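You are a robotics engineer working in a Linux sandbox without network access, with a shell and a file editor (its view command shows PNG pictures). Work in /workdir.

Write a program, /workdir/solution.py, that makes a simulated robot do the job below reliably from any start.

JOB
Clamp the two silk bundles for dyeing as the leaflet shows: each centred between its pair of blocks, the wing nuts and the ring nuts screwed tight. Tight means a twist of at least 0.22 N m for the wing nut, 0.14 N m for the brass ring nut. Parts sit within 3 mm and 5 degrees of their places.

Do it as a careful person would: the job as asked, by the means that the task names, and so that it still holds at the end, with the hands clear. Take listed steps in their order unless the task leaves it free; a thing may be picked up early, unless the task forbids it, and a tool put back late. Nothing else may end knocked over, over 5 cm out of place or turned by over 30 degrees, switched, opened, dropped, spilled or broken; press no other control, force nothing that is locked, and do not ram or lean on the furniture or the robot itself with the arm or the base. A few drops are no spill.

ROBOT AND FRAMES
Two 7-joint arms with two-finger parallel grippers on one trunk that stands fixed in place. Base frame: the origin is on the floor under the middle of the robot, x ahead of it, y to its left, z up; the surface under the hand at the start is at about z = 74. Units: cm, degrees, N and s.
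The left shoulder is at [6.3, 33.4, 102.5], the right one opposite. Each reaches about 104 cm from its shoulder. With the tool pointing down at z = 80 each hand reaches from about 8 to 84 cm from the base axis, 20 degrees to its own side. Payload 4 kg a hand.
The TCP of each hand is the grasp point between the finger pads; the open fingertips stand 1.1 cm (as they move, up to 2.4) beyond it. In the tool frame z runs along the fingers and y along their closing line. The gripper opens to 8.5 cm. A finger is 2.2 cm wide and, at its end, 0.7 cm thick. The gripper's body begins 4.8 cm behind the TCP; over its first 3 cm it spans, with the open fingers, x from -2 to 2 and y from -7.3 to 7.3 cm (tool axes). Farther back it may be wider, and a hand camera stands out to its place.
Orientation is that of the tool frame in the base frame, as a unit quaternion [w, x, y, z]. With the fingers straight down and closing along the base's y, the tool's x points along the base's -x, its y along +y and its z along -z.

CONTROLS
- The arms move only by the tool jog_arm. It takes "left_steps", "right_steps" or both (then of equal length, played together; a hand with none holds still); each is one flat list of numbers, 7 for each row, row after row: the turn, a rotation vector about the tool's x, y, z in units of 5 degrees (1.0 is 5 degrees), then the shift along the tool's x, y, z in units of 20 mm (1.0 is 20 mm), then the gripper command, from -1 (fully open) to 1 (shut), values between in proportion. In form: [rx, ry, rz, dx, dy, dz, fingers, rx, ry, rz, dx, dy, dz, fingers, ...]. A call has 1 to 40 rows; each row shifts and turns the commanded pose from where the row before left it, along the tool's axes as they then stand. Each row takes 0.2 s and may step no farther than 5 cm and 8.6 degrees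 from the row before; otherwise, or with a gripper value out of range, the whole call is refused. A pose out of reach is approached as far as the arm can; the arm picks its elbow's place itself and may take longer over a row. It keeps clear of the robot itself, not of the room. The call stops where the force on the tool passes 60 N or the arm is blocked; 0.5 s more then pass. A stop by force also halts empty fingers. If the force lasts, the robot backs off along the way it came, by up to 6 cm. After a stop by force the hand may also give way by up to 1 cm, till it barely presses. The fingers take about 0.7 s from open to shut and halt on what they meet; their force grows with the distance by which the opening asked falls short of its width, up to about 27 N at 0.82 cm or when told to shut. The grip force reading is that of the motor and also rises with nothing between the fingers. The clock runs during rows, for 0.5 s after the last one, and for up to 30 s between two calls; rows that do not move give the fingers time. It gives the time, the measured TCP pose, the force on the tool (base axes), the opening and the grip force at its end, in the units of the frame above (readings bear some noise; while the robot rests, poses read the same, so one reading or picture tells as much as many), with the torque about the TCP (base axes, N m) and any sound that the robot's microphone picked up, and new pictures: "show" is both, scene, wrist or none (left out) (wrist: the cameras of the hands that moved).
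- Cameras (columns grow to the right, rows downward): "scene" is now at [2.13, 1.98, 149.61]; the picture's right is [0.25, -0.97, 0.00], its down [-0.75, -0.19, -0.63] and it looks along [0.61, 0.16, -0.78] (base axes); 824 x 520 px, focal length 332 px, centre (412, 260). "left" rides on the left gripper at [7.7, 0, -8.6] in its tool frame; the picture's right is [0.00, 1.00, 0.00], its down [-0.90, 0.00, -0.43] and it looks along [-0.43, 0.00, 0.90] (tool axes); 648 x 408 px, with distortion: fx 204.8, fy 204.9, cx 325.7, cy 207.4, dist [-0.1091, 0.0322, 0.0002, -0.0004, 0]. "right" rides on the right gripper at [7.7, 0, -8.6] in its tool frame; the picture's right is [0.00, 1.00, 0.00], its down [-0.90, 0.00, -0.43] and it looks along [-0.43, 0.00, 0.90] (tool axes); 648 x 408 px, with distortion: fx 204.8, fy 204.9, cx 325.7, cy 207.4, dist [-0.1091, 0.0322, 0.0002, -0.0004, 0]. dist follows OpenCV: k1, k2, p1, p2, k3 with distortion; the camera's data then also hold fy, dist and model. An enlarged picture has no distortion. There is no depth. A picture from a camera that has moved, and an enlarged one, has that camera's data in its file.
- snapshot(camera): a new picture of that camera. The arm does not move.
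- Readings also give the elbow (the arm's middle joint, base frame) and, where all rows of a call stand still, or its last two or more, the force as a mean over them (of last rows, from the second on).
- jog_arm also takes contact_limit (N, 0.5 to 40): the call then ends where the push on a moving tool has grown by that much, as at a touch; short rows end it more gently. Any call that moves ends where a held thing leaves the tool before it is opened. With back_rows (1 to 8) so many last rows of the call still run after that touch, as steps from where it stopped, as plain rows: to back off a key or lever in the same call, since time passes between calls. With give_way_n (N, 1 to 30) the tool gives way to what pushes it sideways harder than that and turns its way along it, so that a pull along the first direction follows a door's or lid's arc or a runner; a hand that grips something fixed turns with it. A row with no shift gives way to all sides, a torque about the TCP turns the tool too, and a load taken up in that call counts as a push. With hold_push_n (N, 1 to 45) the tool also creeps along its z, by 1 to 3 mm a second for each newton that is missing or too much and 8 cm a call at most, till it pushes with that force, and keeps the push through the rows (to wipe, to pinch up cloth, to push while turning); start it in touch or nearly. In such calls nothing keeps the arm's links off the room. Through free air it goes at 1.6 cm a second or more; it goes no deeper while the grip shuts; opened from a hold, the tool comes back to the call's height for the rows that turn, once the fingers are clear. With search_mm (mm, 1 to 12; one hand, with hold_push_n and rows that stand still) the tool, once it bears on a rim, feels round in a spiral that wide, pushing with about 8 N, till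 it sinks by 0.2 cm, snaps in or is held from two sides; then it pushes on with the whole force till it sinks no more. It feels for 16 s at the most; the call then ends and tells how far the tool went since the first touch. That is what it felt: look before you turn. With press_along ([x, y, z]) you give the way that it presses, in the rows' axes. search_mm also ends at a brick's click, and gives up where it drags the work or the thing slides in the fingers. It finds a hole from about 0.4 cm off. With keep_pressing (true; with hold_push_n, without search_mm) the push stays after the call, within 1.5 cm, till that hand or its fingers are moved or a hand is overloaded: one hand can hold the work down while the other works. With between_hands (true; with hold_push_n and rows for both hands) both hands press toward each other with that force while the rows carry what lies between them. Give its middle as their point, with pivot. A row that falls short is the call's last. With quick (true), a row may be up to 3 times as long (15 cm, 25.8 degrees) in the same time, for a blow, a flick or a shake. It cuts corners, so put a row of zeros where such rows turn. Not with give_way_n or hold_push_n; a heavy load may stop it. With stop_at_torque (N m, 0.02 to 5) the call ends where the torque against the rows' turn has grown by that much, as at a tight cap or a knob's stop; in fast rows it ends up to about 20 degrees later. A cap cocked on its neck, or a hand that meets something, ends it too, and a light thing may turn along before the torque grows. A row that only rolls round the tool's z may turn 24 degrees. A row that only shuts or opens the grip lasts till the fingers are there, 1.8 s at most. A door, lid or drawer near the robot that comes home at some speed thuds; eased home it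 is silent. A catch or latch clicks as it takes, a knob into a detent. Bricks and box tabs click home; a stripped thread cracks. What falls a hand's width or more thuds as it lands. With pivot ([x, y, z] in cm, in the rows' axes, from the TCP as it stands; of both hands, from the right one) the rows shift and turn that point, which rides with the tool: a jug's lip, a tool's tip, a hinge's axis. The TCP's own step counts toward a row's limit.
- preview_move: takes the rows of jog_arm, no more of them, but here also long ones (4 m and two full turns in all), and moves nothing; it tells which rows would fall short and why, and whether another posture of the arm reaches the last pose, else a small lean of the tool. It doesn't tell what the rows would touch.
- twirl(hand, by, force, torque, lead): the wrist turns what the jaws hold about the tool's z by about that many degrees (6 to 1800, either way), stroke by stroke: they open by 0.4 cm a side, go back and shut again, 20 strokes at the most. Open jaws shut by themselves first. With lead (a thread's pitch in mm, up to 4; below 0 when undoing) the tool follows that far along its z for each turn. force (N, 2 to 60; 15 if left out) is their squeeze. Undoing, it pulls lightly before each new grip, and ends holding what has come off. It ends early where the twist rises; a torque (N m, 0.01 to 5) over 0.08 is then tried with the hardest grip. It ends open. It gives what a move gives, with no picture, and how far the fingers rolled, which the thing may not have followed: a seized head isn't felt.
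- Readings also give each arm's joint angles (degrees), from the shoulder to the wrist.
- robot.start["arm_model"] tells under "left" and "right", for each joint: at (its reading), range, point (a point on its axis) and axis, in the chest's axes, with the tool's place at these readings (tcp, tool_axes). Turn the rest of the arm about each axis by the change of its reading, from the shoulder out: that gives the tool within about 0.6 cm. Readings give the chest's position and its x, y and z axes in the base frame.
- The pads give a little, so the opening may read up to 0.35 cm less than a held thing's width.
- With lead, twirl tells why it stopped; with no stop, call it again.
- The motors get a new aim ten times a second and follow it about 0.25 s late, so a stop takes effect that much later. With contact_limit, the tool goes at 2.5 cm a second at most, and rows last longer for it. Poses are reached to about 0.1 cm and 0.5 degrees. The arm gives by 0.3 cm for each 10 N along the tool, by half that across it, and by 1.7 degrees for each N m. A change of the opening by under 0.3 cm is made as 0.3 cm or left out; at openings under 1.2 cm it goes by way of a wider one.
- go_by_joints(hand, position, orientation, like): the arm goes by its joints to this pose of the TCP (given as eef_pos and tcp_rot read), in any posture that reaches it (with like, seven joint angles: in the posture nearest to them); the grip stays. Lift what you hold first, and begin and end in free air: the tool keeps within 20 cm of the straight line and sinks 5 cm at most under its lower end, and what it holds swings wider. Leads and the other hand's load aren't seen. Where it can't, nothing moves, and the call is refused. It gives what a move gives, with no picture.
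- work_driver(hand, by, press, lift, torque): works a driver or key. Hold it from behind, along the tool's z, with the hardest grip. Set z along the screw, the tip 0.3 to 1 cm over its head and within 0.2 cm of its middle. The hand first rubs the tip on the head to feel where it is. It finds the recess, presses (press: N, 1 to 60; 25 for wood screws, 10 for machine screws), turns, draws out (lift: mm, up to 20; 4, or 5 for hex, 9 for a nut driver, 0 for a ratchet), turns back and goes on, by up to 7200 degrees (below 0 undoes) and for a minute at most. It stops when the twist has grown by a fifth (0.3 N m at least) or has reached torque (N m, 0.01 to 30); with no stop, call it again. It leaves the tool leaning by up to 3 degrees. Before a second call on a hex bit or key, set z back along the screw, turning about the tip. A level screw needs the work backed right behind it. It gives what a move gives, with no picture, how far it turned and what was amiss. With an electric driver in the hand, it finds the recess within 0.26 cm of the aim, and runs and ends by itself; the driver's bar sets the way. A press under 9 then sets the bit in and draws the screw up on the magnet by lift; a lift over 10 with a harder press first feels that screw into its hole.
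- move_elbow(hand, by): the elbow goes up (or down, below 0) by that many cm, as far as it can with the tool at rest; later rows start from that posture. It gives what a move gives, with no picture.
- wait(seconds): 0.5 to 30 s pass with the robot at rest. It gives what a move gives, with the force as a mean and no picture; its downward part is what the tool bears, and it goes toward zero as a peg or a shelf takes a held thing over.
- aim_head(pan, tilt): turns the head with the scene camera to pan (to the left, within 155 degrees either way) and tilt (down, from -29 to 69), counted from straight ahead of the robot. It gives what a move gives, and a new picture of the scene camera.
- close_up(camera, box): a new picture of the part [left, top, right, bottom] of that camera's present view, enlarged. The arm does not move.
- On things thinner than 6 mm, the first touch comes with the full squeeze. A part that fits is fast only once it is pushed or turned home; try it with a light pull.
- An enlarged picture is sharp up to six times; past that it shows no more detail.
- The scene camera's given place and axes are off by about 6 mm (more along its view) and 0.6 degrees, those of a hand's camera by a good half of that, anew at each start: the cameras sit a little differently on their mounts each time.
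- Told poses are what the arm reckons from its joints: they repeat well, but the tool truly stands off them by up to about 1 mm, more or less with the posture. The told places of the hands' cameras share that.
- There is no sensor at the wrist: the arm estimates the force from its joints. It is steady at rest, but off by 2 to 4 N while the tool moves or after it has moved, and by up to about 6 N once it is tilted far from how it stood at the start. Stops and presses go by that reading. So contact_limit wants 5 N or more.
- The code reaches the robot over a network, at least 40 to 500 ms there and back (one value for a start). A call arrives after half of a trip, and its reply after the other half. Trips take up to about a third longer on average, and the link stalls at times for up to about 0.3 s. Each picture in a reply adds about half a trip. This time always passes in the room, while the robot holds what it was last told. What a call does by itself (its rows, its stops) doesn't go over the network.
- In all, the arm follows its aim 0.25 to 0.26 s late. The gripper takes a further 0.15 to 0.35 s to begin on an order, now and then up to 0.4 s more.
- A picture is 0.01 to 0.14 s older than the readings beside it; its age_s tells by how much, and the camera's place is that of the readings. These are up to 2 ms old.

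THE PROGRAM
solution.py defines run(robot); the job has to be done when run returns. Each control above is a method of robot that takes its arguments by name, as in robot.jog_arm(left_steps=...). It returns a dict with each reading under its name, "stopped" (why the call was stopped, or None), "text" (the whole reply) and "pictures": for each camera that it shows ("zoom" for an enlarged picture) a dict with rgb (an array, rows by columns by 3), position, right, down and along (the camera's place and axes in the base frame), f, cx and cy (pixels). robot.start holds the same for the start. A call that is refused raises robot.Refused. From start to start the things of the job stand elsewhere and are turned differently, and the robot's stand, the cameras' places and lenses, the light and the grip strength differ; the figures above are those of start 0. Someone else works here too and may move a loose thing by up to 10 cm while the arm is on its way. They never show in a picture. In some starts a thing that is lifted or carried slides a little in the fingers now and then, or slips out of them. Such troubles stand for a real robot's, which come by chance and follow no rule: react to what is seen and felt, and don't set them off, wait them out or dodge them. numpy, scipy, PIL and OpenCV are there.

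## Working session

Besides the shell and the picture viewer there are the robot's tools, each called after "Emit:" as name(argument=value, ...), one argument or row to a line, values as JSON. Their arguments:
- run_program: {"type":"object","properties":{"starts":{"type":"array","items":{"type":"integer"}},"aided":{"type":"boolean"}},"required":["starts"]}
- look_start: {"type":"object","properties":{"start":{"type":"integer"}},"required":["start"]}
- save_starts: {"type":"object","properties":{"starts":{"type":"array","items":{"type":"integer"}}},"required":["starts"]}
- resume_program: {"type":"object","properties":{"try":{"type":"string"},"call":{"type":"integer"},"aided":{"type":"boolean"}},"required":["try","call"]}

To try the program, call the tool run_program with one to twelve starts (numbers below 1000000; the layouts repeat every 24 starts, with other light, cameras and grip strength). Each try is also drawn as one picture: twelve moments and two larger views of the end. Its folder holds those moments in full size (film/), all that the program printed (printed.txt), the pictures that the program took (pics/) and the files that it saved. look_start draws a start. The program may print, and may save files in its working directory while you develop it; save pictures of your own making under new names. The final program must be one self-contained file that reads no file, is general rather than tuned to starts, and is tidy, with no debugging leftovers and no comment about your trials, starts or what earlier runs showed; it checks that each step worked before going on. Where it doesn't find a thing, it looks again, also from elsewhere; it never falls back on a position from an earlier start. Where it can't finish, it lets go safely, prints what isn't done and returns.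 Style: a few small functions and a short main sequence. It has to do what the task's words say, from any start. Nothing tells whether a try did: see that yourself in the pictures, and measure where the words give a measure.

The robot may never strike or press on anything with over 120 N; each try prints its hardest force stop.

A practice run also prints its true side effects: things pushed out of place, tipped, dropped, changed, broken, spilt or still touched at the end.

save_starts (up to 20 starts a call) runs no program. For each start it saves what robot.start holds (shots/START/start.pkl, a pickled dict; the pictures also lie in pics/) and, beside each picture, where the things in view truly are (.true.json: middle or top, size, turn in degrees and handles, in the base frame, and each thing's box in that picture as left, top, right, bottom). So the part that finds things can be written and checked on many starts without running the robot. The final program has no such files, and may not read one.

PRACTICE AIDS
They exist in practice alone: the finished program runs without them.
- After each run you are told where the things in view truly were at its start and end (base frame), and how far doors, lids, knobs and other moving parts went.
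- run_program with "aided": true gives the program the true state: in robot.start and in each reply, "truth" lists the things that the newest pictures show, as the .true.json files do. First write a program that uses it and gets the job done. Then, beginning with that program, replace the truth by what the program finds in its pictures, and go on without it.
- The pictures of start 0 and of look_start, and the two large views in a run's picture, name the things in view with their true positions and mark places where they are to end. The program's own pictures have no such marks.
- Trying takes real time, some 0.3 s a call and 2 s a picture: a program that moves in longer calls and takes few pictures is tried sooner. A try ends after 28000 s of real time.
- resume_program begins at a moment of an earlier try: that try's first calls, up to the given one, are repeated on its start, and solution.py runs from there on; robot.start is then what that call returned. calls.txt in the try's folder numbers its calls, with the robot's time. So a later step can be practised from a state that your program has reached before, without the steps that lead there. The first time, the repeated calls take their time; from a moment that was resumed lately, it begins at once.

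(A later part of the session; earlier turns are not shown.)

```bash
cd /workdir && cat dev/p4_*.py dev/p5_*.py dev/p6_*.py
```

```text
# ---------------------------------------------------------------- the arms

MOUNT = shift(7.68, 0, -8.583) @ turn(y=-25.5) @ turn(z=90)    # the hand camera in the tool's frame
REACH, WRIST = 72.8, 31.0                                      # shoulder to wrist at most; wrist to TCP
ELBOW_UP = [0, 15, 0, 100, 0, 65, 0]
PLAY = 1.4                                                     # extra opening round a part
HOUSING = np.array([((low, -side, -far), (high, side, -near)) for low, high, side, near, far in (
    (-2, 2, 4.4, 4.8, 7.8), (-1.4, 1.4, 6.8, 5.2, 9.3), (-3, 3, 3.6, 7.8, 14),    # palm, links, body
    (-3.8, 3.8, 2.2, 10.3, 14), (-5.4, -3, 2.4, 8.5, 12.2),                       # body and plug
    (3.8, 6.4, 1.3, 10.7, 14), (6.4, 9.8, 1.3, 8.4, 11.6),                        # stalk and camera
    (-4.5, 8, 4.5, 14, 17), (-4.5, 4.5, 4.5, 17, 33))])                           # wrist


class Trouble(Exception):
    """A step has not worked out as planned."""


def finger_boxes(inner, outer):
    """Boxes round both fingers, in the tool's frame, as they move between two openings."""
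    tip = fingertip(inner)
    one = np.array([((-x, inner / 2, back), (x, outer / 2 + y, front)) for x, y, back, front in
                    ((1.1, 0.7, tip - 1, tip), (1.1, 1.4, tip - 4, tip - 1),
                     (1.9, 1.4, -5.2, tip - 4), (1.4, 3.2, -5.2, tip - 4.2))])
    return np.concatenate([one, np.sort(one * [1, -1, 1], axis=1)])


@lru_cache(maxsize=None)
def gripper_skin(inner, outer, margin):
    """Points all over the gripper, grown by a margin everywhere but beyond the fingertips."""
    grow = np.array([[-1], [1]])
    fingers = np.minimum(finger_boxes(inner, outer) + grow * [margin - 0.1, margin, margin],
                         [np.inf, np.inf, fingertip(inner)])
    skin = []
    for low, high in np.concatenate([fingers, HOUSING + grow * (margin + 0.2)]):
        axes = [np.linspace(a, b, int((b - a) / 0.65) + 2) for a, b in zip(low, high)]
        points = np.stack(np.meshgrid(*axes), -1).reshape(-1, 3)
        skin.append(points[(points == high).any(1) | (points == low)[:, :2].any(1)])
    return np.concatenate(skin)


def close_up(robot, camera, whole, points, margin):
    """An enlarged picture of some points and a margin round them; whole is the camera's full view."""
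    pixels, border = whole.project(points), margin * whole.f / norm(points - whole.pose[:3, 3], axis=1).mean()
    low, high = np.clip([pixels.min(0) - border, pixels.max(0) + border], 0, whole.size)
    half = whole.size / 2 * np.clip(((high - low) / whole.size).max(), 0.22, 1)
    middle = np.clip((low + high) / 2, half, whole.size - half)
    box = [int(edge) for edge in np.r_[middle - half, middle + half]]
    return robot.close_up(camera=camera, box=box)["pictures"]["zoom"]


class Arm:
    """One arm with its gripper and camera. Poses are in the frame in which its pictures are given."""

    def __init__(self, robot, side):
        self.robot, self.side, sign = robot, side, 1 if side == "left" else -1
        self.shoulder = np.array([6.3, 33.4 * sign, 102.5])
        self.rest = pointing_down((40, 5 + 41 * sign, 100), 0, 15)
        self.rolls = np.array([-120, 120]) - 15 * sign
        self.bias, self.correction = np.eye(4), np.eye(4)
        self.command, self.parked = -1.0, False
        self.held = None    # a Part, posed in the tool's frame
        self.note(robot.start)

    def note(self, reply):
        w, x, y, z = reply[self.side + "_tcp_rot"]
        self.position = shift(*reply[self.side + "_eef_pos"])
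        self.rotation = turn(*Rotation.from_quat([x, y, z, w]).as_rotvec(degrees=True))
        self.width, self.twist = reply[self.side + "_gripper_width"], reply[self.side + "_moment"][2]
        return reply.get("stopped")

    @property
    def pose(self):
        return self.position @ self.bias @ self.rotation

    def span(self, tool):
        """From the shoulder to the wrist."""
        return tool[:3, 3] - WRIST * tool[:3, 2] - self.shoulder

    def roll(self, tool):
        """How far the hand is turned about the upright from the middle of its range."""
        return wrap(bearing([tool[0, 0] - tool[1, 1], tool[1, 0] + tool[0, 1]]) - bearing(self.span(tool)))

    def within_reach(self, tool):
        span = self.span(tool)
        excess = max(0.0, norm(span[:2]) - np.sqrt(REACH ** 2 - span[2] ** 2))
        return shift(*-excess * unit(span[:2])) @ tool

    def line(self, start, goal, step):
        """Poses from start to goal, one per row, that keep the wrist within its range."""
        ends = []
        for tool in start, goal:
            yaw = bearing(self.span(tool)) + self.roll(tool)
            ends.append(np.r_[tool[:3, 3], rotation_of(tool @ turn(x=180) @ turn(z=-yaw)), yaw])
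        change = ends[1] - ends[0]
        count = int(max(norm(change[:3]) / step, (norm(change[3:6]) + abs(change[6])) / 8.3)) + 1
        return [shift(*at[:3]) @ turn(*at[3:6]) @ turn(z=at[6]) @ turn(x=180)
                for at in np.linspace(*ends, count + 1)[1:]]

    def jog(self, steps, **options):
        """Makes steps, each in the tool's frame; tells why it stopped early, if it did."""
        for first in range(0, len(steps), 40):
            rows = [[*rotation_of(step) / 5, *step[:3, 3] / 2, self.command] for step in steps[first:first + 40]]
            stopped = self.note(self.robot.jog_arm(**{self.side + "_steps": np.ravel(rows).tolist()}, **options))
            if self.held and self.width < 0.25:
                name, self.held = self.held.kind.name, None
                raise Trouble(f"the {name} has slipped out of the fingers")
            if stopped:
                return stopped

    def follow(self, poses, **options):
        self.parked = False
        return self.jog([inv(before) @ after for before, after in zip([self.pose] + poses, poses)], **options)

    def move(self, *goals, step=3.0):
        legs = zip((self.pose,) + goals, goals)
        stopped = self.follow([pose for start, goal in legs for pose in self.line(start, goal, step)])
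        if stopped:
            self.jog([np.eye(4)] * 5)
            raise Trouble(f"the {self.side} arm was stopped: {stopped}")

    def settle(self, goal):
        """Moves to a pose as closely as the joints allow."""
        for gain in 1.0, 0.8, 0.7, 0.7, 0.5:
            self.move(shift(*(1 - gain) * (self.pose - goal)[:3, 3]) @ goal, step=1.5)
            if norm((self.pose - goal)[:3, 3] * [1, 1, 0.5]) < 0.045:
                return
        if gap(self.pose, goal) > 0.25:
            raise Trouble(f"the {self.side} hand does not get to its place")

    def feel_to(self, goal, step):
        """Moves gently to a pose; False if something is in the way."""
        for _ in range(3):
            before = self.pose
            if not self.follow(self.line(before, goal, step), contact_limit=12) or gap(self.pose, goal) < 0.3:
                return True
            if gap(self.pose, before) < 0.3:
                break
        return False

    def open(self, width):
        self.command, self.held = max(-1.0, 1 - width / 4.25), None
        self.jog([np.eye(4)])

    def shut(self):
        self.command = 1.0
        self.jog([np.eye(4)])

    def go_by_joints(self, tool):
        x, y, z, w = Rotation.from_matrix(tool[:3, :3]).as_quat().tolist()
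        self.note(self.robot.go_by_joints(hand=self.side, position=tool[:3, 3].tolist(),
                                          orientation=[w, x, y, z], like=ELBOW_UP))

    def look(self, points, margin):
        """A close view of some points; it also aligns the arm's readings with its pictures."""
        whole = View(self.robot.start["pictures"][self.side])
        whole.pose = self.pose @ MOUNT @ self.correction
        picture = close_up(self.robot, self.side, whole, points, margin)
        self.bias = inv(self.position) @ camera_pose(picture) @ inv(MOUNT) @ inv(self.rotation)
        view = View(picture, self.correction)
        view.cover = [self.cover()]
        return view

    def calibrate(self):
        """Finds how the camera truly sits from where it sees the finger pads; tells whether it saw them."""
        self.open(6.0)
        pads = finger_pads(self.width)
        view = self.look(apply(self.pose, pads.corners), 1.3)
        view.cover = []
        fit = Fit([view], pads, self.pose, [0.9, 0.9, 1.2, 0.5, 0.5, 0.6], view.pose)
        if fit.support > 0.4:
            self.correction = self.correction @ inv(view.pose) @ self.pose @ inv(fit.pose) @ view.pose
        return fit.support > 0.4

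    def cover(self):
        """Triangles of the fingers and the palm, which hide things from the hand's camera."""
        boxes = np.concatenate([finger_boxes(self.width, self.width), HOUSING[:2]])
        lofts = [slab(*(high - low)) + [*(low + high)[:2] / 2, low[2]] for low, high in boxes]
        return apply(self.pose, Shape(*lofts).triangles)


# ---------------------------------------------------------------- what is where on the bench

ON_MAT = (0, 19, 0), (0, -19, 0)
BESIDE_MAT = [(-8, y, -MAT_THICKNESS) for y in (-30, 0, 30)]


class Relief:
    """A height map of the bench, for testing whether something stays clear of all that stands on it."""
    CELL, HALF = 0.15, 400

    def __init__(self, mat, parts):
        self.origin = inv(mat)
        y, x = (np.mgrid[-self.HALF:self.HALF, -self.HALF:self.HALF] * self.CELL)
        self.heights = np.where((np.abs(x) < MAT[0]) & (np.abs(y) < MAT[1]), 0, -MAT_THICKNESS)
        leaflet = np.where(np.abs(y) < 21, np.minimum(4 * (x - MAT[0] - 2.5), 30), -MAT_THICKNESS)
        triangles = apply(self.origin, np.concatenate([part.triangles for part in parts]))
        for triangle in triangles[np.argsort(triangles[..., 2].max(1))]:
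            cv2.fillConvexPoly(self.heights, self.cells(triangle), triangle[:, 2].max())
        self.heights = np.maximum(self.heights, leaflet)

    def cells(self, points):
        return np.clip(points[:, :2] / self.CELL + self.HALF + 0.5, 0, 2 * self.HALF - 1).astype(np.int32)

    def clears(self, pose, points):
        points = apply(self.origin @ pose, points)
        columns, rows = self.cells(points).T
        return (points[:, 2] > self.heights[rows, columns] - 0.15).all()


class Bench:
    """Both arms, and the mat, the base and the parts as they were last seen."""

    def __init__(self, robot):
        self.robot, self.arms = robot, [Arm(robot, "left"), Arm(robot, "right")]
        self.head_correction = np.eye(4)
        self.mat = self.base = None
        self.loose, self.rails = [], []
        self.fitted = []    # Parts posed in the base's frame, in the leaflet's order

    @property
    def stack(self):
        return [Part(part.kind, self.base.pose @ part.pose) for part in self.fitted]

    @property
    def things(self):
        return [self.base, *self.stack, *self.rails, *self.loose]

    def relief(self, without=None, extra=()):
        return Relief(self.mat, [part for part in [*self.things, *extra] if part is not without])

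    def missing(self):
        """The kinds of the parts that are still needed and whose whereabouts are not known."""
        needed = Counter(kind for kind, _ in LEAFLET[len(self.fitted):])
        return list((needed - Counter(part.kind for part in self.loose)).elements())

    def astray(self, part):
        """Whether a loose part has fallen over, or lies on the base or on another part."""
        return tilt(part.pose) > 8 or (part.pose - self.mat)[2, 3] > 0.6 + RAIL * (part.kind is WASHER)

    def over_rods(self, arm, tool, clearance):
        """The tool pose raised till the hand and what it holds are this far over the rods."""
        points = [gripper_skin(1.0, 8.5, 0.0)] + ([arm.held.corners] if arm.held else [])
        rise = self.mat[2, 3] + ROD_TOP + clearance - apply(tool, np.concatenate(points))[:, 2].min()
        return arm.within_reach(shift(z=max(rise, 0.0)) @ tool)

    def aloft(self, arm, tool):
        """The tool pose raised so far that the hand can travel over everything on the bench."""
        tallest = max(part.corners[:, 2].max() for part in self.things) - self.base.corners[:, 2].max()
        return self.over_rods(arm, tool, 2.0 + tallest)

    def park(self, arm):
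        if not arm.parked:
            arm.move(self.aloft(arm, arm.pose) if self.base else arm.pose, arm.rest)
            arm.go_by_joints(arm.rest)
            arm.parked = True

    def other(self, arm):
        return self.arms[arm is self.arms[0]]

    def travel(self, arm, tool):
        """Takes one hand up, across and down to a pose, with the other hand out of the way."""
        self.park(self.other(arm))
        arm.move(self.aloft(arm, arm.pose), self.aloft(arm, tool))
        arm.move(tool, step=1.1)

    def measure(self, arm, part, spread, views=(), yaws=(0,)):
        """The part's pose as a hand camera sees it, near the pose it is thought to have; else None.

        spread is as for a Fit, in level axes with x toward the camera's side of the hand; the part
        is tried turned by each of the yaws.
        """
        views = views or [arm.look(part.corners, spread[0] + 0.8)]
        near = [p.triangles for p in [self.base] + self.stack + self.loose if 1e-6 < gap(p.pose, part.pose) < 20]
        spread = np.array(spread) * [1, 1, 1, 1, 1, part.kind.period > 0]
        frame = shift(*part.pose[:3, 3]) @ turn(z=heading(arm.pose))
        fits = [Fit(views, part.kind.shape, part.pose @ turn(z=yaw), spread, frame, near) for yaw in yaws]
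        fit = max(fits, key=lambda fit: fit.support)
        return fit.pose if fit.support > 0.55 * part.kind.clarity else None

    def base_view(self, arm, slack):
        view = arm.look(self.base.corners, 1 + slack)
        view.cover += [apply(arm.pose, arm.held.triangles)] if arm.held else []
        return view

    def measure_base(self, arm, slack, views=()):
        """Brings the base's pose up to date from where the hand is; slack is how far it may be off."""
        pose = self.measure(arm, Part(BASE, levelled(self.base.pose)), [slack, slack, slack / 2, 0.6, 0.6, 4 * slack],
                            [self.base_view(arm, slack), *views])
        if pose is None:
            raise Trouble("the base is not where it was")
        self.base.pose = pose

    def head_view(self, whole, middle, radius):
        corners = middle + radius * np.array([(-1, -1, 0), (1, -1, 0), (1, 1, 0), (-1, 1, 0)])
        return View(close_up(self.robot, "scene", whole, corners, 0), self.head_correction)

    def aim_head(self, pan):
        for arm in self.arms:
            self.park(arm)
        return View(self.robot.aim_head(pan=pan, tilt=50)["pictures"]["scene"], self.head_correction)

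    def find_base(self):
        """Finds the mat and the base with the head, measures the base with a hand and aligns the head to it."""
        level = 74 + MAT_THICKNESS if self.mat is None else self.mat[2, 3]
        for pan in 5, 30, -20:
            whole = self.aim_head(pan)
            mat = find_mat(whole, np.array([60, 0, level]))
            view = mat is not None and self.head_view(whole, mat[:3, 3], 24)
            found = view and sightings(view, BASE, mat[:3, 3], 16)
            if found:
                break
        else:
            raise Trouble("the mat with the base is not in sight")
        seen = max(found, key=lambda sighting: sighting[0])[1].pose
        outward = self.base.pose[:3, 0] if self.fitted else seen[:3, 3] * [0, 1, 0]
        seen = max((seen @ spin for spin in BASE.spins), key=lambda pose: pose[:3, 0] @ outward)
        self.mat, self.base = mat, Part(BASE, seen)
        tool = pointing_down(seen[:3, 3] + [-8, 0, ROD_TOP + 6], 0, 25)
        arm = min(self.arms, key=lambda arm: norm(arm.span(tool)))
        self.travel(arm, tool)
        for slack in 3.5, 0.6:
            self.measure_base(arm, slack)
        fix = self.base.pose @ inv(seen)
        self.head_correction = self.head_correction @ inv(view.pose) @ fix @ view.pose
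        whole.pose = fix @ whole.pose
        mat = find_mat(whole, self.base.pose[:3, 3])
        self.mat = self.mat if mat is None else mat

    def head_sightings(self, kinds, spots):
        """The parts of some kinds that the head sees lying flat round spots in the mat's frame, clearest first."""
        whole, found = self.aim_head(5), []
        for middle in apply(self.mat, spots):
            view = self.head_view(whole, middle, 24).overlooking(self.things, self.mat)
            for kind in dict.fromkeys(kinds):
                found += sightings(view, kind, middle + [0, 0, RAIL * (kind is WASHER)], 23)
        return [part for _, part in sorted(found, key=lambda sighting: -sighting[0])]

    def take_stock(self):
        """Notes the parts as they have been laid out on the mat."""
        self.loose, self.rails = [], []
        for part in self.head_sightings(self.missing(), ON_MAT):
            room = all(gap(p.pose, part.pose) > 0.6 * min(p.kind.shape.radius + part.kind.shape.radius, 6)
                       for p in self.loose)
            if room and part.kind in self.missing():
                self.loose.append(Part(part.kind, part.pose if tilt(part.pose) > 3 else levelled(part.pose)))
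        self.rails = [Part(WASHER_RAIL, shift(*(part.pose - self.mat)[:2, 3]) @ self.mat)
                      for part in self.loose if part.kind is WASHER]

    def survey(self, point, margin):
        """Looks at a point and a margin round it from three sides with the nearer hand; the arm and its views."""
        height = self.mat[2, 3] + ROD_TOP + 7
        tools = [pointing_down([*point[:2] + side, height], 0, 22) for side in ((-3, -8), (-13, 0), (-3, 8))]
        arm, views = min(self.arms, key=lambda arm: abs(norm(arm.span(tools[1])) - 45)), []
        arm.open(8.5)
        for tool in tools:
            self.travel(arm, arm.within_reach(tool))
            views.append(arm.look(point[None], margin))
        return arm, views

    def leads(self, kind, near):
        """Points at which a missing part may be: round a given one, where the head sees it, anywhere on the mat."""
        def round_about(point):
            middle = np.r_[point[:2], self.mat[2, 3]]
            return strangers(self.unexplained(self.survey(middle, 18)[1]), kind, middle)

        yield from round_about(near)
        for spots in ON_MAT, BESIDE_MAT:
            yield from [part.centre for part in self.head_sightings([kind], spots)[:2]]
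        for point in apply(self.mat, [(-3, 0, 0), (-3, -26, 0), (-3, 26, 0)]):
            yield from round_about(point)

    def unexplained(self, views):
        return [view.overlooking([Part(BOARD, self.mat), *self.things], self.mat) for view in views]

    def find(self, kind, near):
        """Searches for a missing part, beginning round a point, and notes how it lies."""
        for lead in self.leads(kind, near):
            if (np.abs(apply(inv(self.mat), lead)[:2]) > MAT + 14).any():
                continue
            views = self.survey(lead, 1.3 * kind.shape.radius + 3)[1]
            part = Part(kind, fit_any_way_up(self.unexplained(views), kind, lead))
            fit = fit_at_rest(views, part, [p.triangles for p in self.things if gap(p.pose, part.pose) < 20])
            known = any(p.kind is kind and norm(p.centre - part.centre) < 1.5 for p in self.things)
            if not known and max(merit(view, kind, fit, 0.9) for view in views) > 0.65:
                level = Part(kind, fit.pose).corners[:, 2].min() - self.mat[2, 3]
                self.loose.append(Part(kind, shift(z=-level * (abs(level) < 0.35)) @ fit.pose))
                return


# ---------------------------------------------------------------- choosing hand and grip

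@dataclass
class Move:
    arm: Arm
    part: Part
    grip: Grip
    grasp: np.ndarray    # the tool in the part's frame
    goal: np.ndarray     # where the part is to go
    final: bool = False  # whether that is its place in the clamp


def cheapest(options):
    """The option of least cost among (cost, option) pairs."""
    return min(options, key=lambda pair: pair[0], default=(np.inf, None))


def strain(arm, tool, relief, width, rise=3.0, play=PLAY):
    """The cost of a tool pose and of rising from it; infinite where it is out of reach or touches something."""
    span, roll = norm(arm.span(shift(z=rise) @ tool)), arm.roll(tool)
    if not 30 < span < REACH or not arm.rolls[0] < roll < arm.rolls[1]:
        return np.inf
    cost = np.inf
    for margin, crowding in (0.1, 7), (0.35, 3), (0.7, 1), (1.3, 0):
        if not relief.clears(tool, gripper_skin(width, min(width + play, 8.5), margin)):
            break
        cost = crowding
    return cost + max(0.0, span - 70) + (roll / 90) ** 2


def headroom(bench, part):
    """How far a part has to go straight up or down: on the base, past the rods."""
    on_base = bench.astray(part) and norm((part.pose - bench.base.pose)[:2, 3]) < 11
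    return ROD_TOP + 0.7 - (part.pose - bench.mat)[2, 3] if on_base else 3.0


def grasps(grip, leans):
    """Tool poses in a part's frame, with their costs."""
    for offset, lean in itertools.product(grip.offsets, leans):
        side = grip.corner * np.clip(lean / 15, -1, 1)
        height = grip.tips + (1.1 - abs(side)) * abs(np.sin(np.radians(lean)))
        tool = pointing_down((offset, 0, height), grip.yaw, lean) @ shift(side, 0, -fingertip(grip.width))
        yield abs(offset) * 0.7 + abs(lean) / 8, tool


def plan_move(bench, part, goal, final, relief):
    """The best way to carry a part to a goal, with its cost. Nuts go on upright and in their proper grip."""
    kind, moves = part.kind, []
    strict = final and kind in NUTS
    lift, rise = headroom(bench, part), headroom(bench, Part(kind, goal))
    for arm, (rank, grip) in itertools.product(bench.arms, enumerate(kind.grips[:1] if strict else kind.grips)):
        above = goal if final else shift(z=max(0.0, 0.1 - grip.tips)) @ goal
        for cost, grasp in grasps(grip, (0,) if strict else grip.leans):
            taking, spin = cheapest((strain(arm, part.pose @ spin @ grasp, relief, grip.width, lift), spin)
                                    for spin in kind.spins)
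            if cost + 5 * rank + taking < cheapest(moves)[0]:
                laying, end = cheapest((strain(arm, above @ end @ grasp, relief, grip.width, rise), end)
                                       for end in kind.spins)
                move = Move(arm, part, grip, spin @ grasp, above @ end @ inv(spin), final)
                moves.append((cost + 5 * rank + taking + laying, move))
    return cheapest(moves)


def free_spots(bench, kind, relief):
    """Poses on the mat where a part would lie clear of all else, those handiest for both arms first."""
    size = np.abs(kind.shape.corners[:, :2]).max(0)
    footprint = np.array([(x, y, 0) for x in np.linspace(-1, 1, 25) * (size[0] + 1.2)
                          for y in np.linspace(-1, 1, 11) * (size[1] + 1.2)])
    spots = [bench.mat @ shift(x, y) for x in np.arange(-12.5, 10, 2.5) for y in np.arange(-30, 31, 3)]
    for spot_pose in sorted(spots, key=lambda pose: max(norm(pose[:3, 3] - arm.shoulder) for arm in bench.arms)):
        for yaw in (90, 0, 45, 135)[:4 if kind.period == 180 else 1]:
            pose = spot_pose @ turn(z=yaw)
            on_mat = (np.abs(apply(inv(bench.mat) @ pose, kind.shape.corners)[:, :2]) < MAT - 0.5).all()
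            if on_mat and relief.clears(pose, footprint):
                yield pose


def plan_relay(bench, part, goal, relief):
    """The best move to a free spot from which the part can be carried on to its goal, with the cost of both."""
    moves = []
    for pose in itertools.islice(free_spots(bench, part.kind, relief), 30):
        onward = plan_move(bench, Part(part.kind, pose), goal, True, relief)[0]
        if onward < cheapest(moves)[0]:
            cost, move = plan_move(bench, part, pose, False, relief)
            moves.append((cost + onward + 4, move))
    return cheapest(moves)


def rescue_grasps(part):
    """Grips that close about level on a part however it lies, each with its cost and the tool in the part's frame."""
    axes = [(part.pose @ turn(z=angle))[:3, 0] for angle in range(0, 180, 90 if part.kind.period else 30)]
    offsets = (0, 4, -4, 8, -8) if part.kind is BAR else (0,)
    for axis, side in itertools.product([a for a in [*axes, part.pose[:3, 2]] if abs(a[2]) < 0.98], (0, 180)):
        frame = turn(z=bearing(axis) + side)
        corners = apply(inv(frame), part.corners)
        one, other = (corners[abs(corners[:, 1] - end) < 0.3].mean(0) for end in np.sort(corners[:, 1])[[0, -1]])
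        grip = Grip(round(np.ptp(corners[:, 1]), 1), 0.0, offsets, (0, 10, -10, 20, -25, 32, -42, 45, 55, 63))
        if not 0.7 < grip.width < 8:
            continue
        skew = min(norm((one - other)[::2]) / grip.width, 1.0)
        levels = {max(corners[:, 2].min() - 0.03, min(one[2], other[2]) - depth) for depth in (0.8, 0.35)}
        for offset, lean, sway, tips in itertools.product(offsets, grip.leans, (0, 6, -6), levels):
            hand = turn(x=sway) @ pointing_down((0, 0, 0), 0, lean)
            rise = np.abs(hand[2, :3]) @ [0.35, grip.width / 2, 0.35]
            tool = frame @ shift(*(one + other)[:2] / 2, tips + rise) @ hand
            tool = tool @ shift(0.75 * np.sign(lean), 0, 0.35 - fingertip(grip.width))
            cost = 12 * skew + abs(offset) + abs(lean) / 16 + abs(sway) + 4 * (tips - min(levels))
            yield cost, grip, shift(offset) @ inv(part.pose) @ tool


def holds_on(bench, part, relief):
    """The rescue grips that a hand can get to, cheapest first."""
    holds = [(cost + strain(arm, part.pose @ grasp, relief, grip.width, headroom(bench, part)),
              Move(arm, part, grip, grasp, part.pose))
             for cost, grip, grasp in rescue_grasps(part) for arm in bench.arms]
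    return sorted((hold for hold in holds if hold[0] < np.inf), key=lambda hold: hold[0])[:120]


def resting(part, spot_pose, slant):
    """The pose of a part on a spot when it is tipped the way it is now, but by this angle."""
    attitude = turn(*slant * unit(np.cross(part.pose[2, :3], [0, 0, 1])))
    corners = apply(attitude, part.kind.shape.corners)
    return spot_pose @ shift(*-corners.mean(0)[:2], -corners[:, 2].min()) @ attitude


def plan_putting(holds, goals, relief):
    """The best pair of a hold and a goal, with its cost; the flatter the goal, the better."""
    best = np.inf, None
    for goal, (cost, move) in itertools.product(goals, holds):
        cost += tilt(goal) / 5
        if cost < best[0]:
            tool = shift(z=0.2) @ goal @ move.grasp
            cost += (180 - tilt(tool)) / 16 + strain(move.arm, tool, relief, move.grip.width)
            best = cheapest([best, (cost, replace(move, goal=goal))])
    return best


def plan_rescue(bench, part, relief):
    """A move that leaves a fallen part where it drops upright; failing that, where it can be righted from."""
    def righting(fallen, holds):
        slants = (0, 20) if part.kind in NUTS else (0, 25, 55)
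        return plan_putting(holds, [resting(fallen, pose, slant) for slant in slants for pose in spots], relief)

    spots = [pose @ spin for pose in itertools.islice(free_spots(bench, part.kind, relief), 0, 33, 3)
             for spin in part.kind.spins[::1 if part.kind.period else 3]]
    holds = holds_on(bench, part, relief)
    best = righting(part, holds)
    for pose in spots if best[0] == np.inf else ():
        moved = Part(part.kind, resting(part, pose, tilt(part.pose)))
        cost, move = plan_putting(holds, [moved.pose], relief)
        if cost < np.inf and righting(moved, holds_on(bench, moved, relief))[0] < np.inf:
            return cost, move
    return best


def plan(bench, parts, goal):
    """The next move that brings one of the parts toward the goal. Strays go by way of a free spot."""
    reliefs = [(part, bench.relief(part)) for part in parts]
    moves = [plan_move(bench, part, goal, True, relief) for part, relief in reliefs if not bench.astray(part)]
    if cheapest(moves)[0] > 9:
        moves += [plan_relay(bench, part, goal, relief) for part, relief in reliefs if tilt(part.pose) < 8]
    if cheapest(moves)[0] == np.inf:
        moves += [plan_rescue(bench, part, relief) for part, relief in reliefs]
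    cost, move = cheapest(moves)
    if cost == np.inf:
        bench.loose.remove(parts[0])
        raise Trouble(f"neither hand can get at the {parts[0].kind.name}")
    return move
```

```bash
cd /workdir && cat dev/p7_*.py
```

```text
# ---------------------------------------------------------------- taking and laying parts

HOVER = shift(z=4.5)
SIDESTEPS = [shift(x, y) for x, y in ((0, 0), (0.12, 0), (-0.12, 0), (0, 0.12), (0, -0.12), (0.24, 0), (-0.24, 0))]


def close_on(move):
    arm, kind = move.arm, move.part.kind
    arm.shut()
    if arm.width < 0.25 or move.grip in kind.grips and abs(arm.width - move.grip.width) > 0.45:
        raise Trouble(f"the fingers have not closed on the {kind.name}")
    arm.held = Part(kind, inv(move.grasp))


def take(bench, move):
    """Grips a part and lifts it. Returns False, without touching it, if a close look calls for a new plan."""
    arm, part = move.arm, move.part
    arm.open(move.grip.width + PLAY)
    bench.travel(arm, arm.within_reach(HOVER @ part.pose @ move.grasp))
    usual = move.grip in part.kind.grips
    expected, seen = part.pose, bench.measure(arm, part, [1.5, 1.5, 0.8, 4, 4, 15] if usual else [0.4] * 3 + [3] * 3)
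    bench.loose.remove(part)
    if seen is None:
        raise Trouble(f"the {part.kind.name} is not where it was")
    part.pose = seen if tilt(seen) > 3 else levelled(seen)
    if usual and (gap(part.pose, expected) > 0.6 or norm(rotation_of(inv(expected) @ part.pose)) > 6):
        bench.loose.append(part)
        return False
    tool = part.pose @ move.grasp
    tips = apply(tool, [(x, 0, fingertip(move.grip.width)) for x in (-1, 1)])[:, 2].min()
    arm.settle(shift(z=min(part.corners[:, 2].max() - tips + 0.5, 3.0)) @ tool)
    if not arm.feel_to(tool, 0.3):
        raise Trouble(f"the fingers meet something beside the {part.kind.name}")
    arm.settle(tool)
    close_on(move)
    arm.move(arm.within_reach(HOVER @ tool), step=1.0)
    return True


def measure_held(bench, arm, view):
    """Brings the pose of the held part up to date; a slide is believed only if it fits clearly better.

    Silk is narrowed by the grip, and a slight droop of it is left out of account.
    """
    part, tool, silk = arm.held, arm.pose, arm.held.kind.shape is BUNDLE
    pads = shift(*apply(tool, [0, 0, fingertip(arm.width) - 0.5])) @ turn(z=heading(tool))
    guess = tool @ np.diag([1, SQUASH if silk else 1, 1, 1]) @ part.pose
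    spreads = ([0.4, 0.15, 0.25 * (part.kind in HARDWARE), 0, 0, 2], [0.8, 0.15, 0.8, 2, 0 if silk else 10, 2],
               [2.5, 0.3, 2, 5, 45, 5])
    fits = [Fit([view], part.kind.shape, guess, spread, pads, [bench.base.triangles]) for spread in spreads]
    doubts = 1, 1.2, 1.8 if silk and tilt(inv(guess) @ fits[2].pose) < 6 else 1.3
    fit = fits[np.argmax([fit.support / doubt for fit, doubt in zip(fits, doubts)])]
    if fit.support < 0.5 * part.kind.clarity:
        raise Trouble(f"the {part.kind.name} cannot be made out between the fingers")
    part.pose = inv(tool) @ fit.pose @ inv(guess) @ tool @ part.pose
    view.cover.append(apply(tool, part.triangles))


def release(arm):
    arm.open(arm.width + PLAY)
    arm.move(arm.within_reach(shift(z=2.5) @ arm.pose), step=1.0)


def set_down(bench, arm, goal):
    """Puts the held part on a free spot of the mat. One that is let go aslant has to be looked for again."""
    part = arm.held
    bench.travel(arm, arm.within_reach(HOVER @ goal @ inv(part.pose)))
    with contextlib.suppress(Trouble):
        measure_held(bench, arm, arm.look(apply(arm.pose, part.corners), 1.5))
    arm.feel_to(shift(z=0.8) @ goal @ inv(part.pose), 0.5)
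    arm.feel_to(shift(z=-0.1) @ goal @ inv(part.pose), 0.15)
    if tilt(goal) < 3:
        bench.loose.append(Part(part.kind, shift(z=bench.mat[2, 3] - goal[2, 3]) @ goal))
    release(arm)
    bench.park(arm)


def aim(bench, move, place, slack, views=()):
    """Measures the grip and the base anew; the tool pose that puts the held part at its place on the base."""
    arm, part, small = move.arm, move.arm.held, move.part.kind in HARDWARE
    rod_tip = apply(bench.base.pose, [[place[0, 3], 0, ROD_TOP]])
    view = arm.look(np.r_[apply(arm.pose, part.corners), rod_tip[:int(small)]], 1.2)
    measure_held(bench, arm, view)
    bench.measure_base(arm, slack, [view] if small else views)
    tool = bench.base.pose @ place @ inv(part.pose)
    skin = gripper_skin(move.grip.width, move.grip.width, -0.1)
    if not bench.relief().clears(shift(z=0.1) @ tool, skin) or part.kind in NUTS and tilt(tool) < 175:
        raise Trouble(f"the {part.kind.name} has slid too far in the fingers")
    return tool


def approach(bench, move, place):
    """Carries the held part over its place, checking base and grip by eye; the tool pose that puts it there."""
    arm, kind = move.arm, move.part.kind
    tool, views = bench.base.pose @ place @ move.grasp, []
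    if kind is BAR:
        bench.travel(arm, bench.over_rods(arm, tool @ shift(y=-6), 2.5))
        views.append(bench.base_view(arm, 1.0))
    aside = shift(-1.5 * (kind in HARDWARE), 6 * (kind is BAR))
    bench.travel(arm, bench.over_rods(arm, tool @ aside, 2.5))
    tool = aim(bench, move, place, 1.0, views)
    arm.move(bench.over_rods(arm, tool, 2.0 if kind in ON_RODS else 1.0))
    if kind in ON_RODS:
        return tool
    if not arm.feel_to(shift(z=2) @ tool, 0.5):
        raise Trouble("the hand meets something over the stack")
    return aim(bench, move, place, 0.4)


def bring(bench, move):
    """Carries the held part down to its place in the clamp. If it catches on a rod's tip, it is aimed anew."""
    arm, kind, place = move.arm, move.part.kind, inv(bench.base.pose) @ move.goal
    rise = ROD_TOP + 0.5 - place[2, 3] if kind in ON_RODS else 0.6
    for sidestep in SIDESTEPS if kind in ON_RODS else SIDESTEPS[:1]:
        tool, up = approach(bench, move, place) @ sidestep, bench.base.pose[:3, 2]
        arm.settle(shift(*rise * up) @ tool)
        if arm.feel_to(shift(*max(0.0, rise - 1.5) * up) @ tool, 0.15) and arm.feel_to(tool, 0.4):
            if kind not in ON_RODS:
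                arm.settle(tool)
            return place
    raise Trouble(f"the {kind.name} does not go down to its place")


def look_down(bench, arm):
    """Brings the hand's camera straight over the stack."""
    tool = bench.over_rods(arm, arm.pose, 1.0)
    arm.move(tool, arm.within_reach(shift(*(bench.base.pose - tool @ MOUNT)[:2, 3]) @ tool), step=2.0)


def nudge(bench, move, seen, goal):
    """Grips a part on the stack once more and holds it over its goal."""
    arm = move.arm
    bench.travel(arm, shift(z=2.5) @ seen @ move.grasp)
    arm.settle(seen @ move.grasp)
    close_on(move)
    arm.move(shift(z=0.5) @ arm.pose)
    arm.settle(shift(z=move.part.kind.let_go) @ goal @ move.grasp)


def measure_laid(bench, arm, part, views=()):
    """The pose of a part near its place in the clamp, or None. The ring printed under the first one is left out."""
    views = views or [arm.look(part.corners, 1.6)]
    if (part.pose - bench.base.pose)[2, 3] < PLATE + 0.5:
        views = [view.without_greys() for view in views]
    seen = bench.measure(arm, part, [0.8, 0.8, 0.15 if part.kind in ON_RODS else 0.8, 0, 0, 8], views)
    if seen is not None and abs((part.pose - seen)[2, 3]) < 0.65:
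        return shift(z=(part.pose - seen)[2, 3]) @ seen


def sits(seen, goal, tolerance):
    error = inv(goal) @ seen
    return norm(error[:2, 3]) < tolerance and abs(heading(error)) < 2.5


def lay(bench, move):
    """Lays the held part in the clamp, checks by eye where it sits and shifts it if it is off."""
    arm, kind = move.arm, move.part.kind
    place, on_rod = shift(z=-kind.let_go) @ bring(bench, move), kind in ON_RODS
    for tolerance in 0.13 if kind.shape is BUNDLE else 0.09, 0.13, 0.2, 0.2:
        tool = shift(z=-kind.let_go) @ arm.pose
        release(arm)
        if not on_rod:
            look_down(bench, arm)
        bench.measure_base(arm, 0.4)
        goal = bench.base.pose @ place
        seen = measure_laid(bench, arm, Part(kind, goal))
        if seen is None:
            raise Trouble(f"the {kind.name} is not to be seen at its place")
        if sits(seen, goal, tolerance + 0.25 * on_rod):
            bench.fitted.append(Part(kind, place))
            return
        if on_rod:
            break
        as_before = shift(z=(seen @ move.grasp - tool)[2, 3]) @ inv(seen) @ tool
        same = gap(as_before, move.grasp) < 0.35
        nudge(bench, replace(move, grasp=as_before) if same else move, seen, goal)
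    raise Trouble(f"the {kind.name} lies off its place")


def set_aside(bench, arm):
    """Puts down whatever the hand holds, wherever there is room: flat if that can be done, else as it hangs."""
    part, relief = Part(arm.held.kind, arm.pose @ arm.held.pose), bench.relief()
    goals = [resting(part, pose @ spin, slant) for pose in itertools.islice(free_spots(bench, part.kind, relief), 40)
             for spin in part.kind.spins for slant in (0, tilt(part.pose))]
    costs = [strain(arm, shift(z=0.4) @ goal @ inv(arm.held.pose), relief, round(arm.width, 1)) + tilt(goal) ** 0.5
             for goal in goals]
    set_down(bench, arm, goals[np.argmin(costs)])
```

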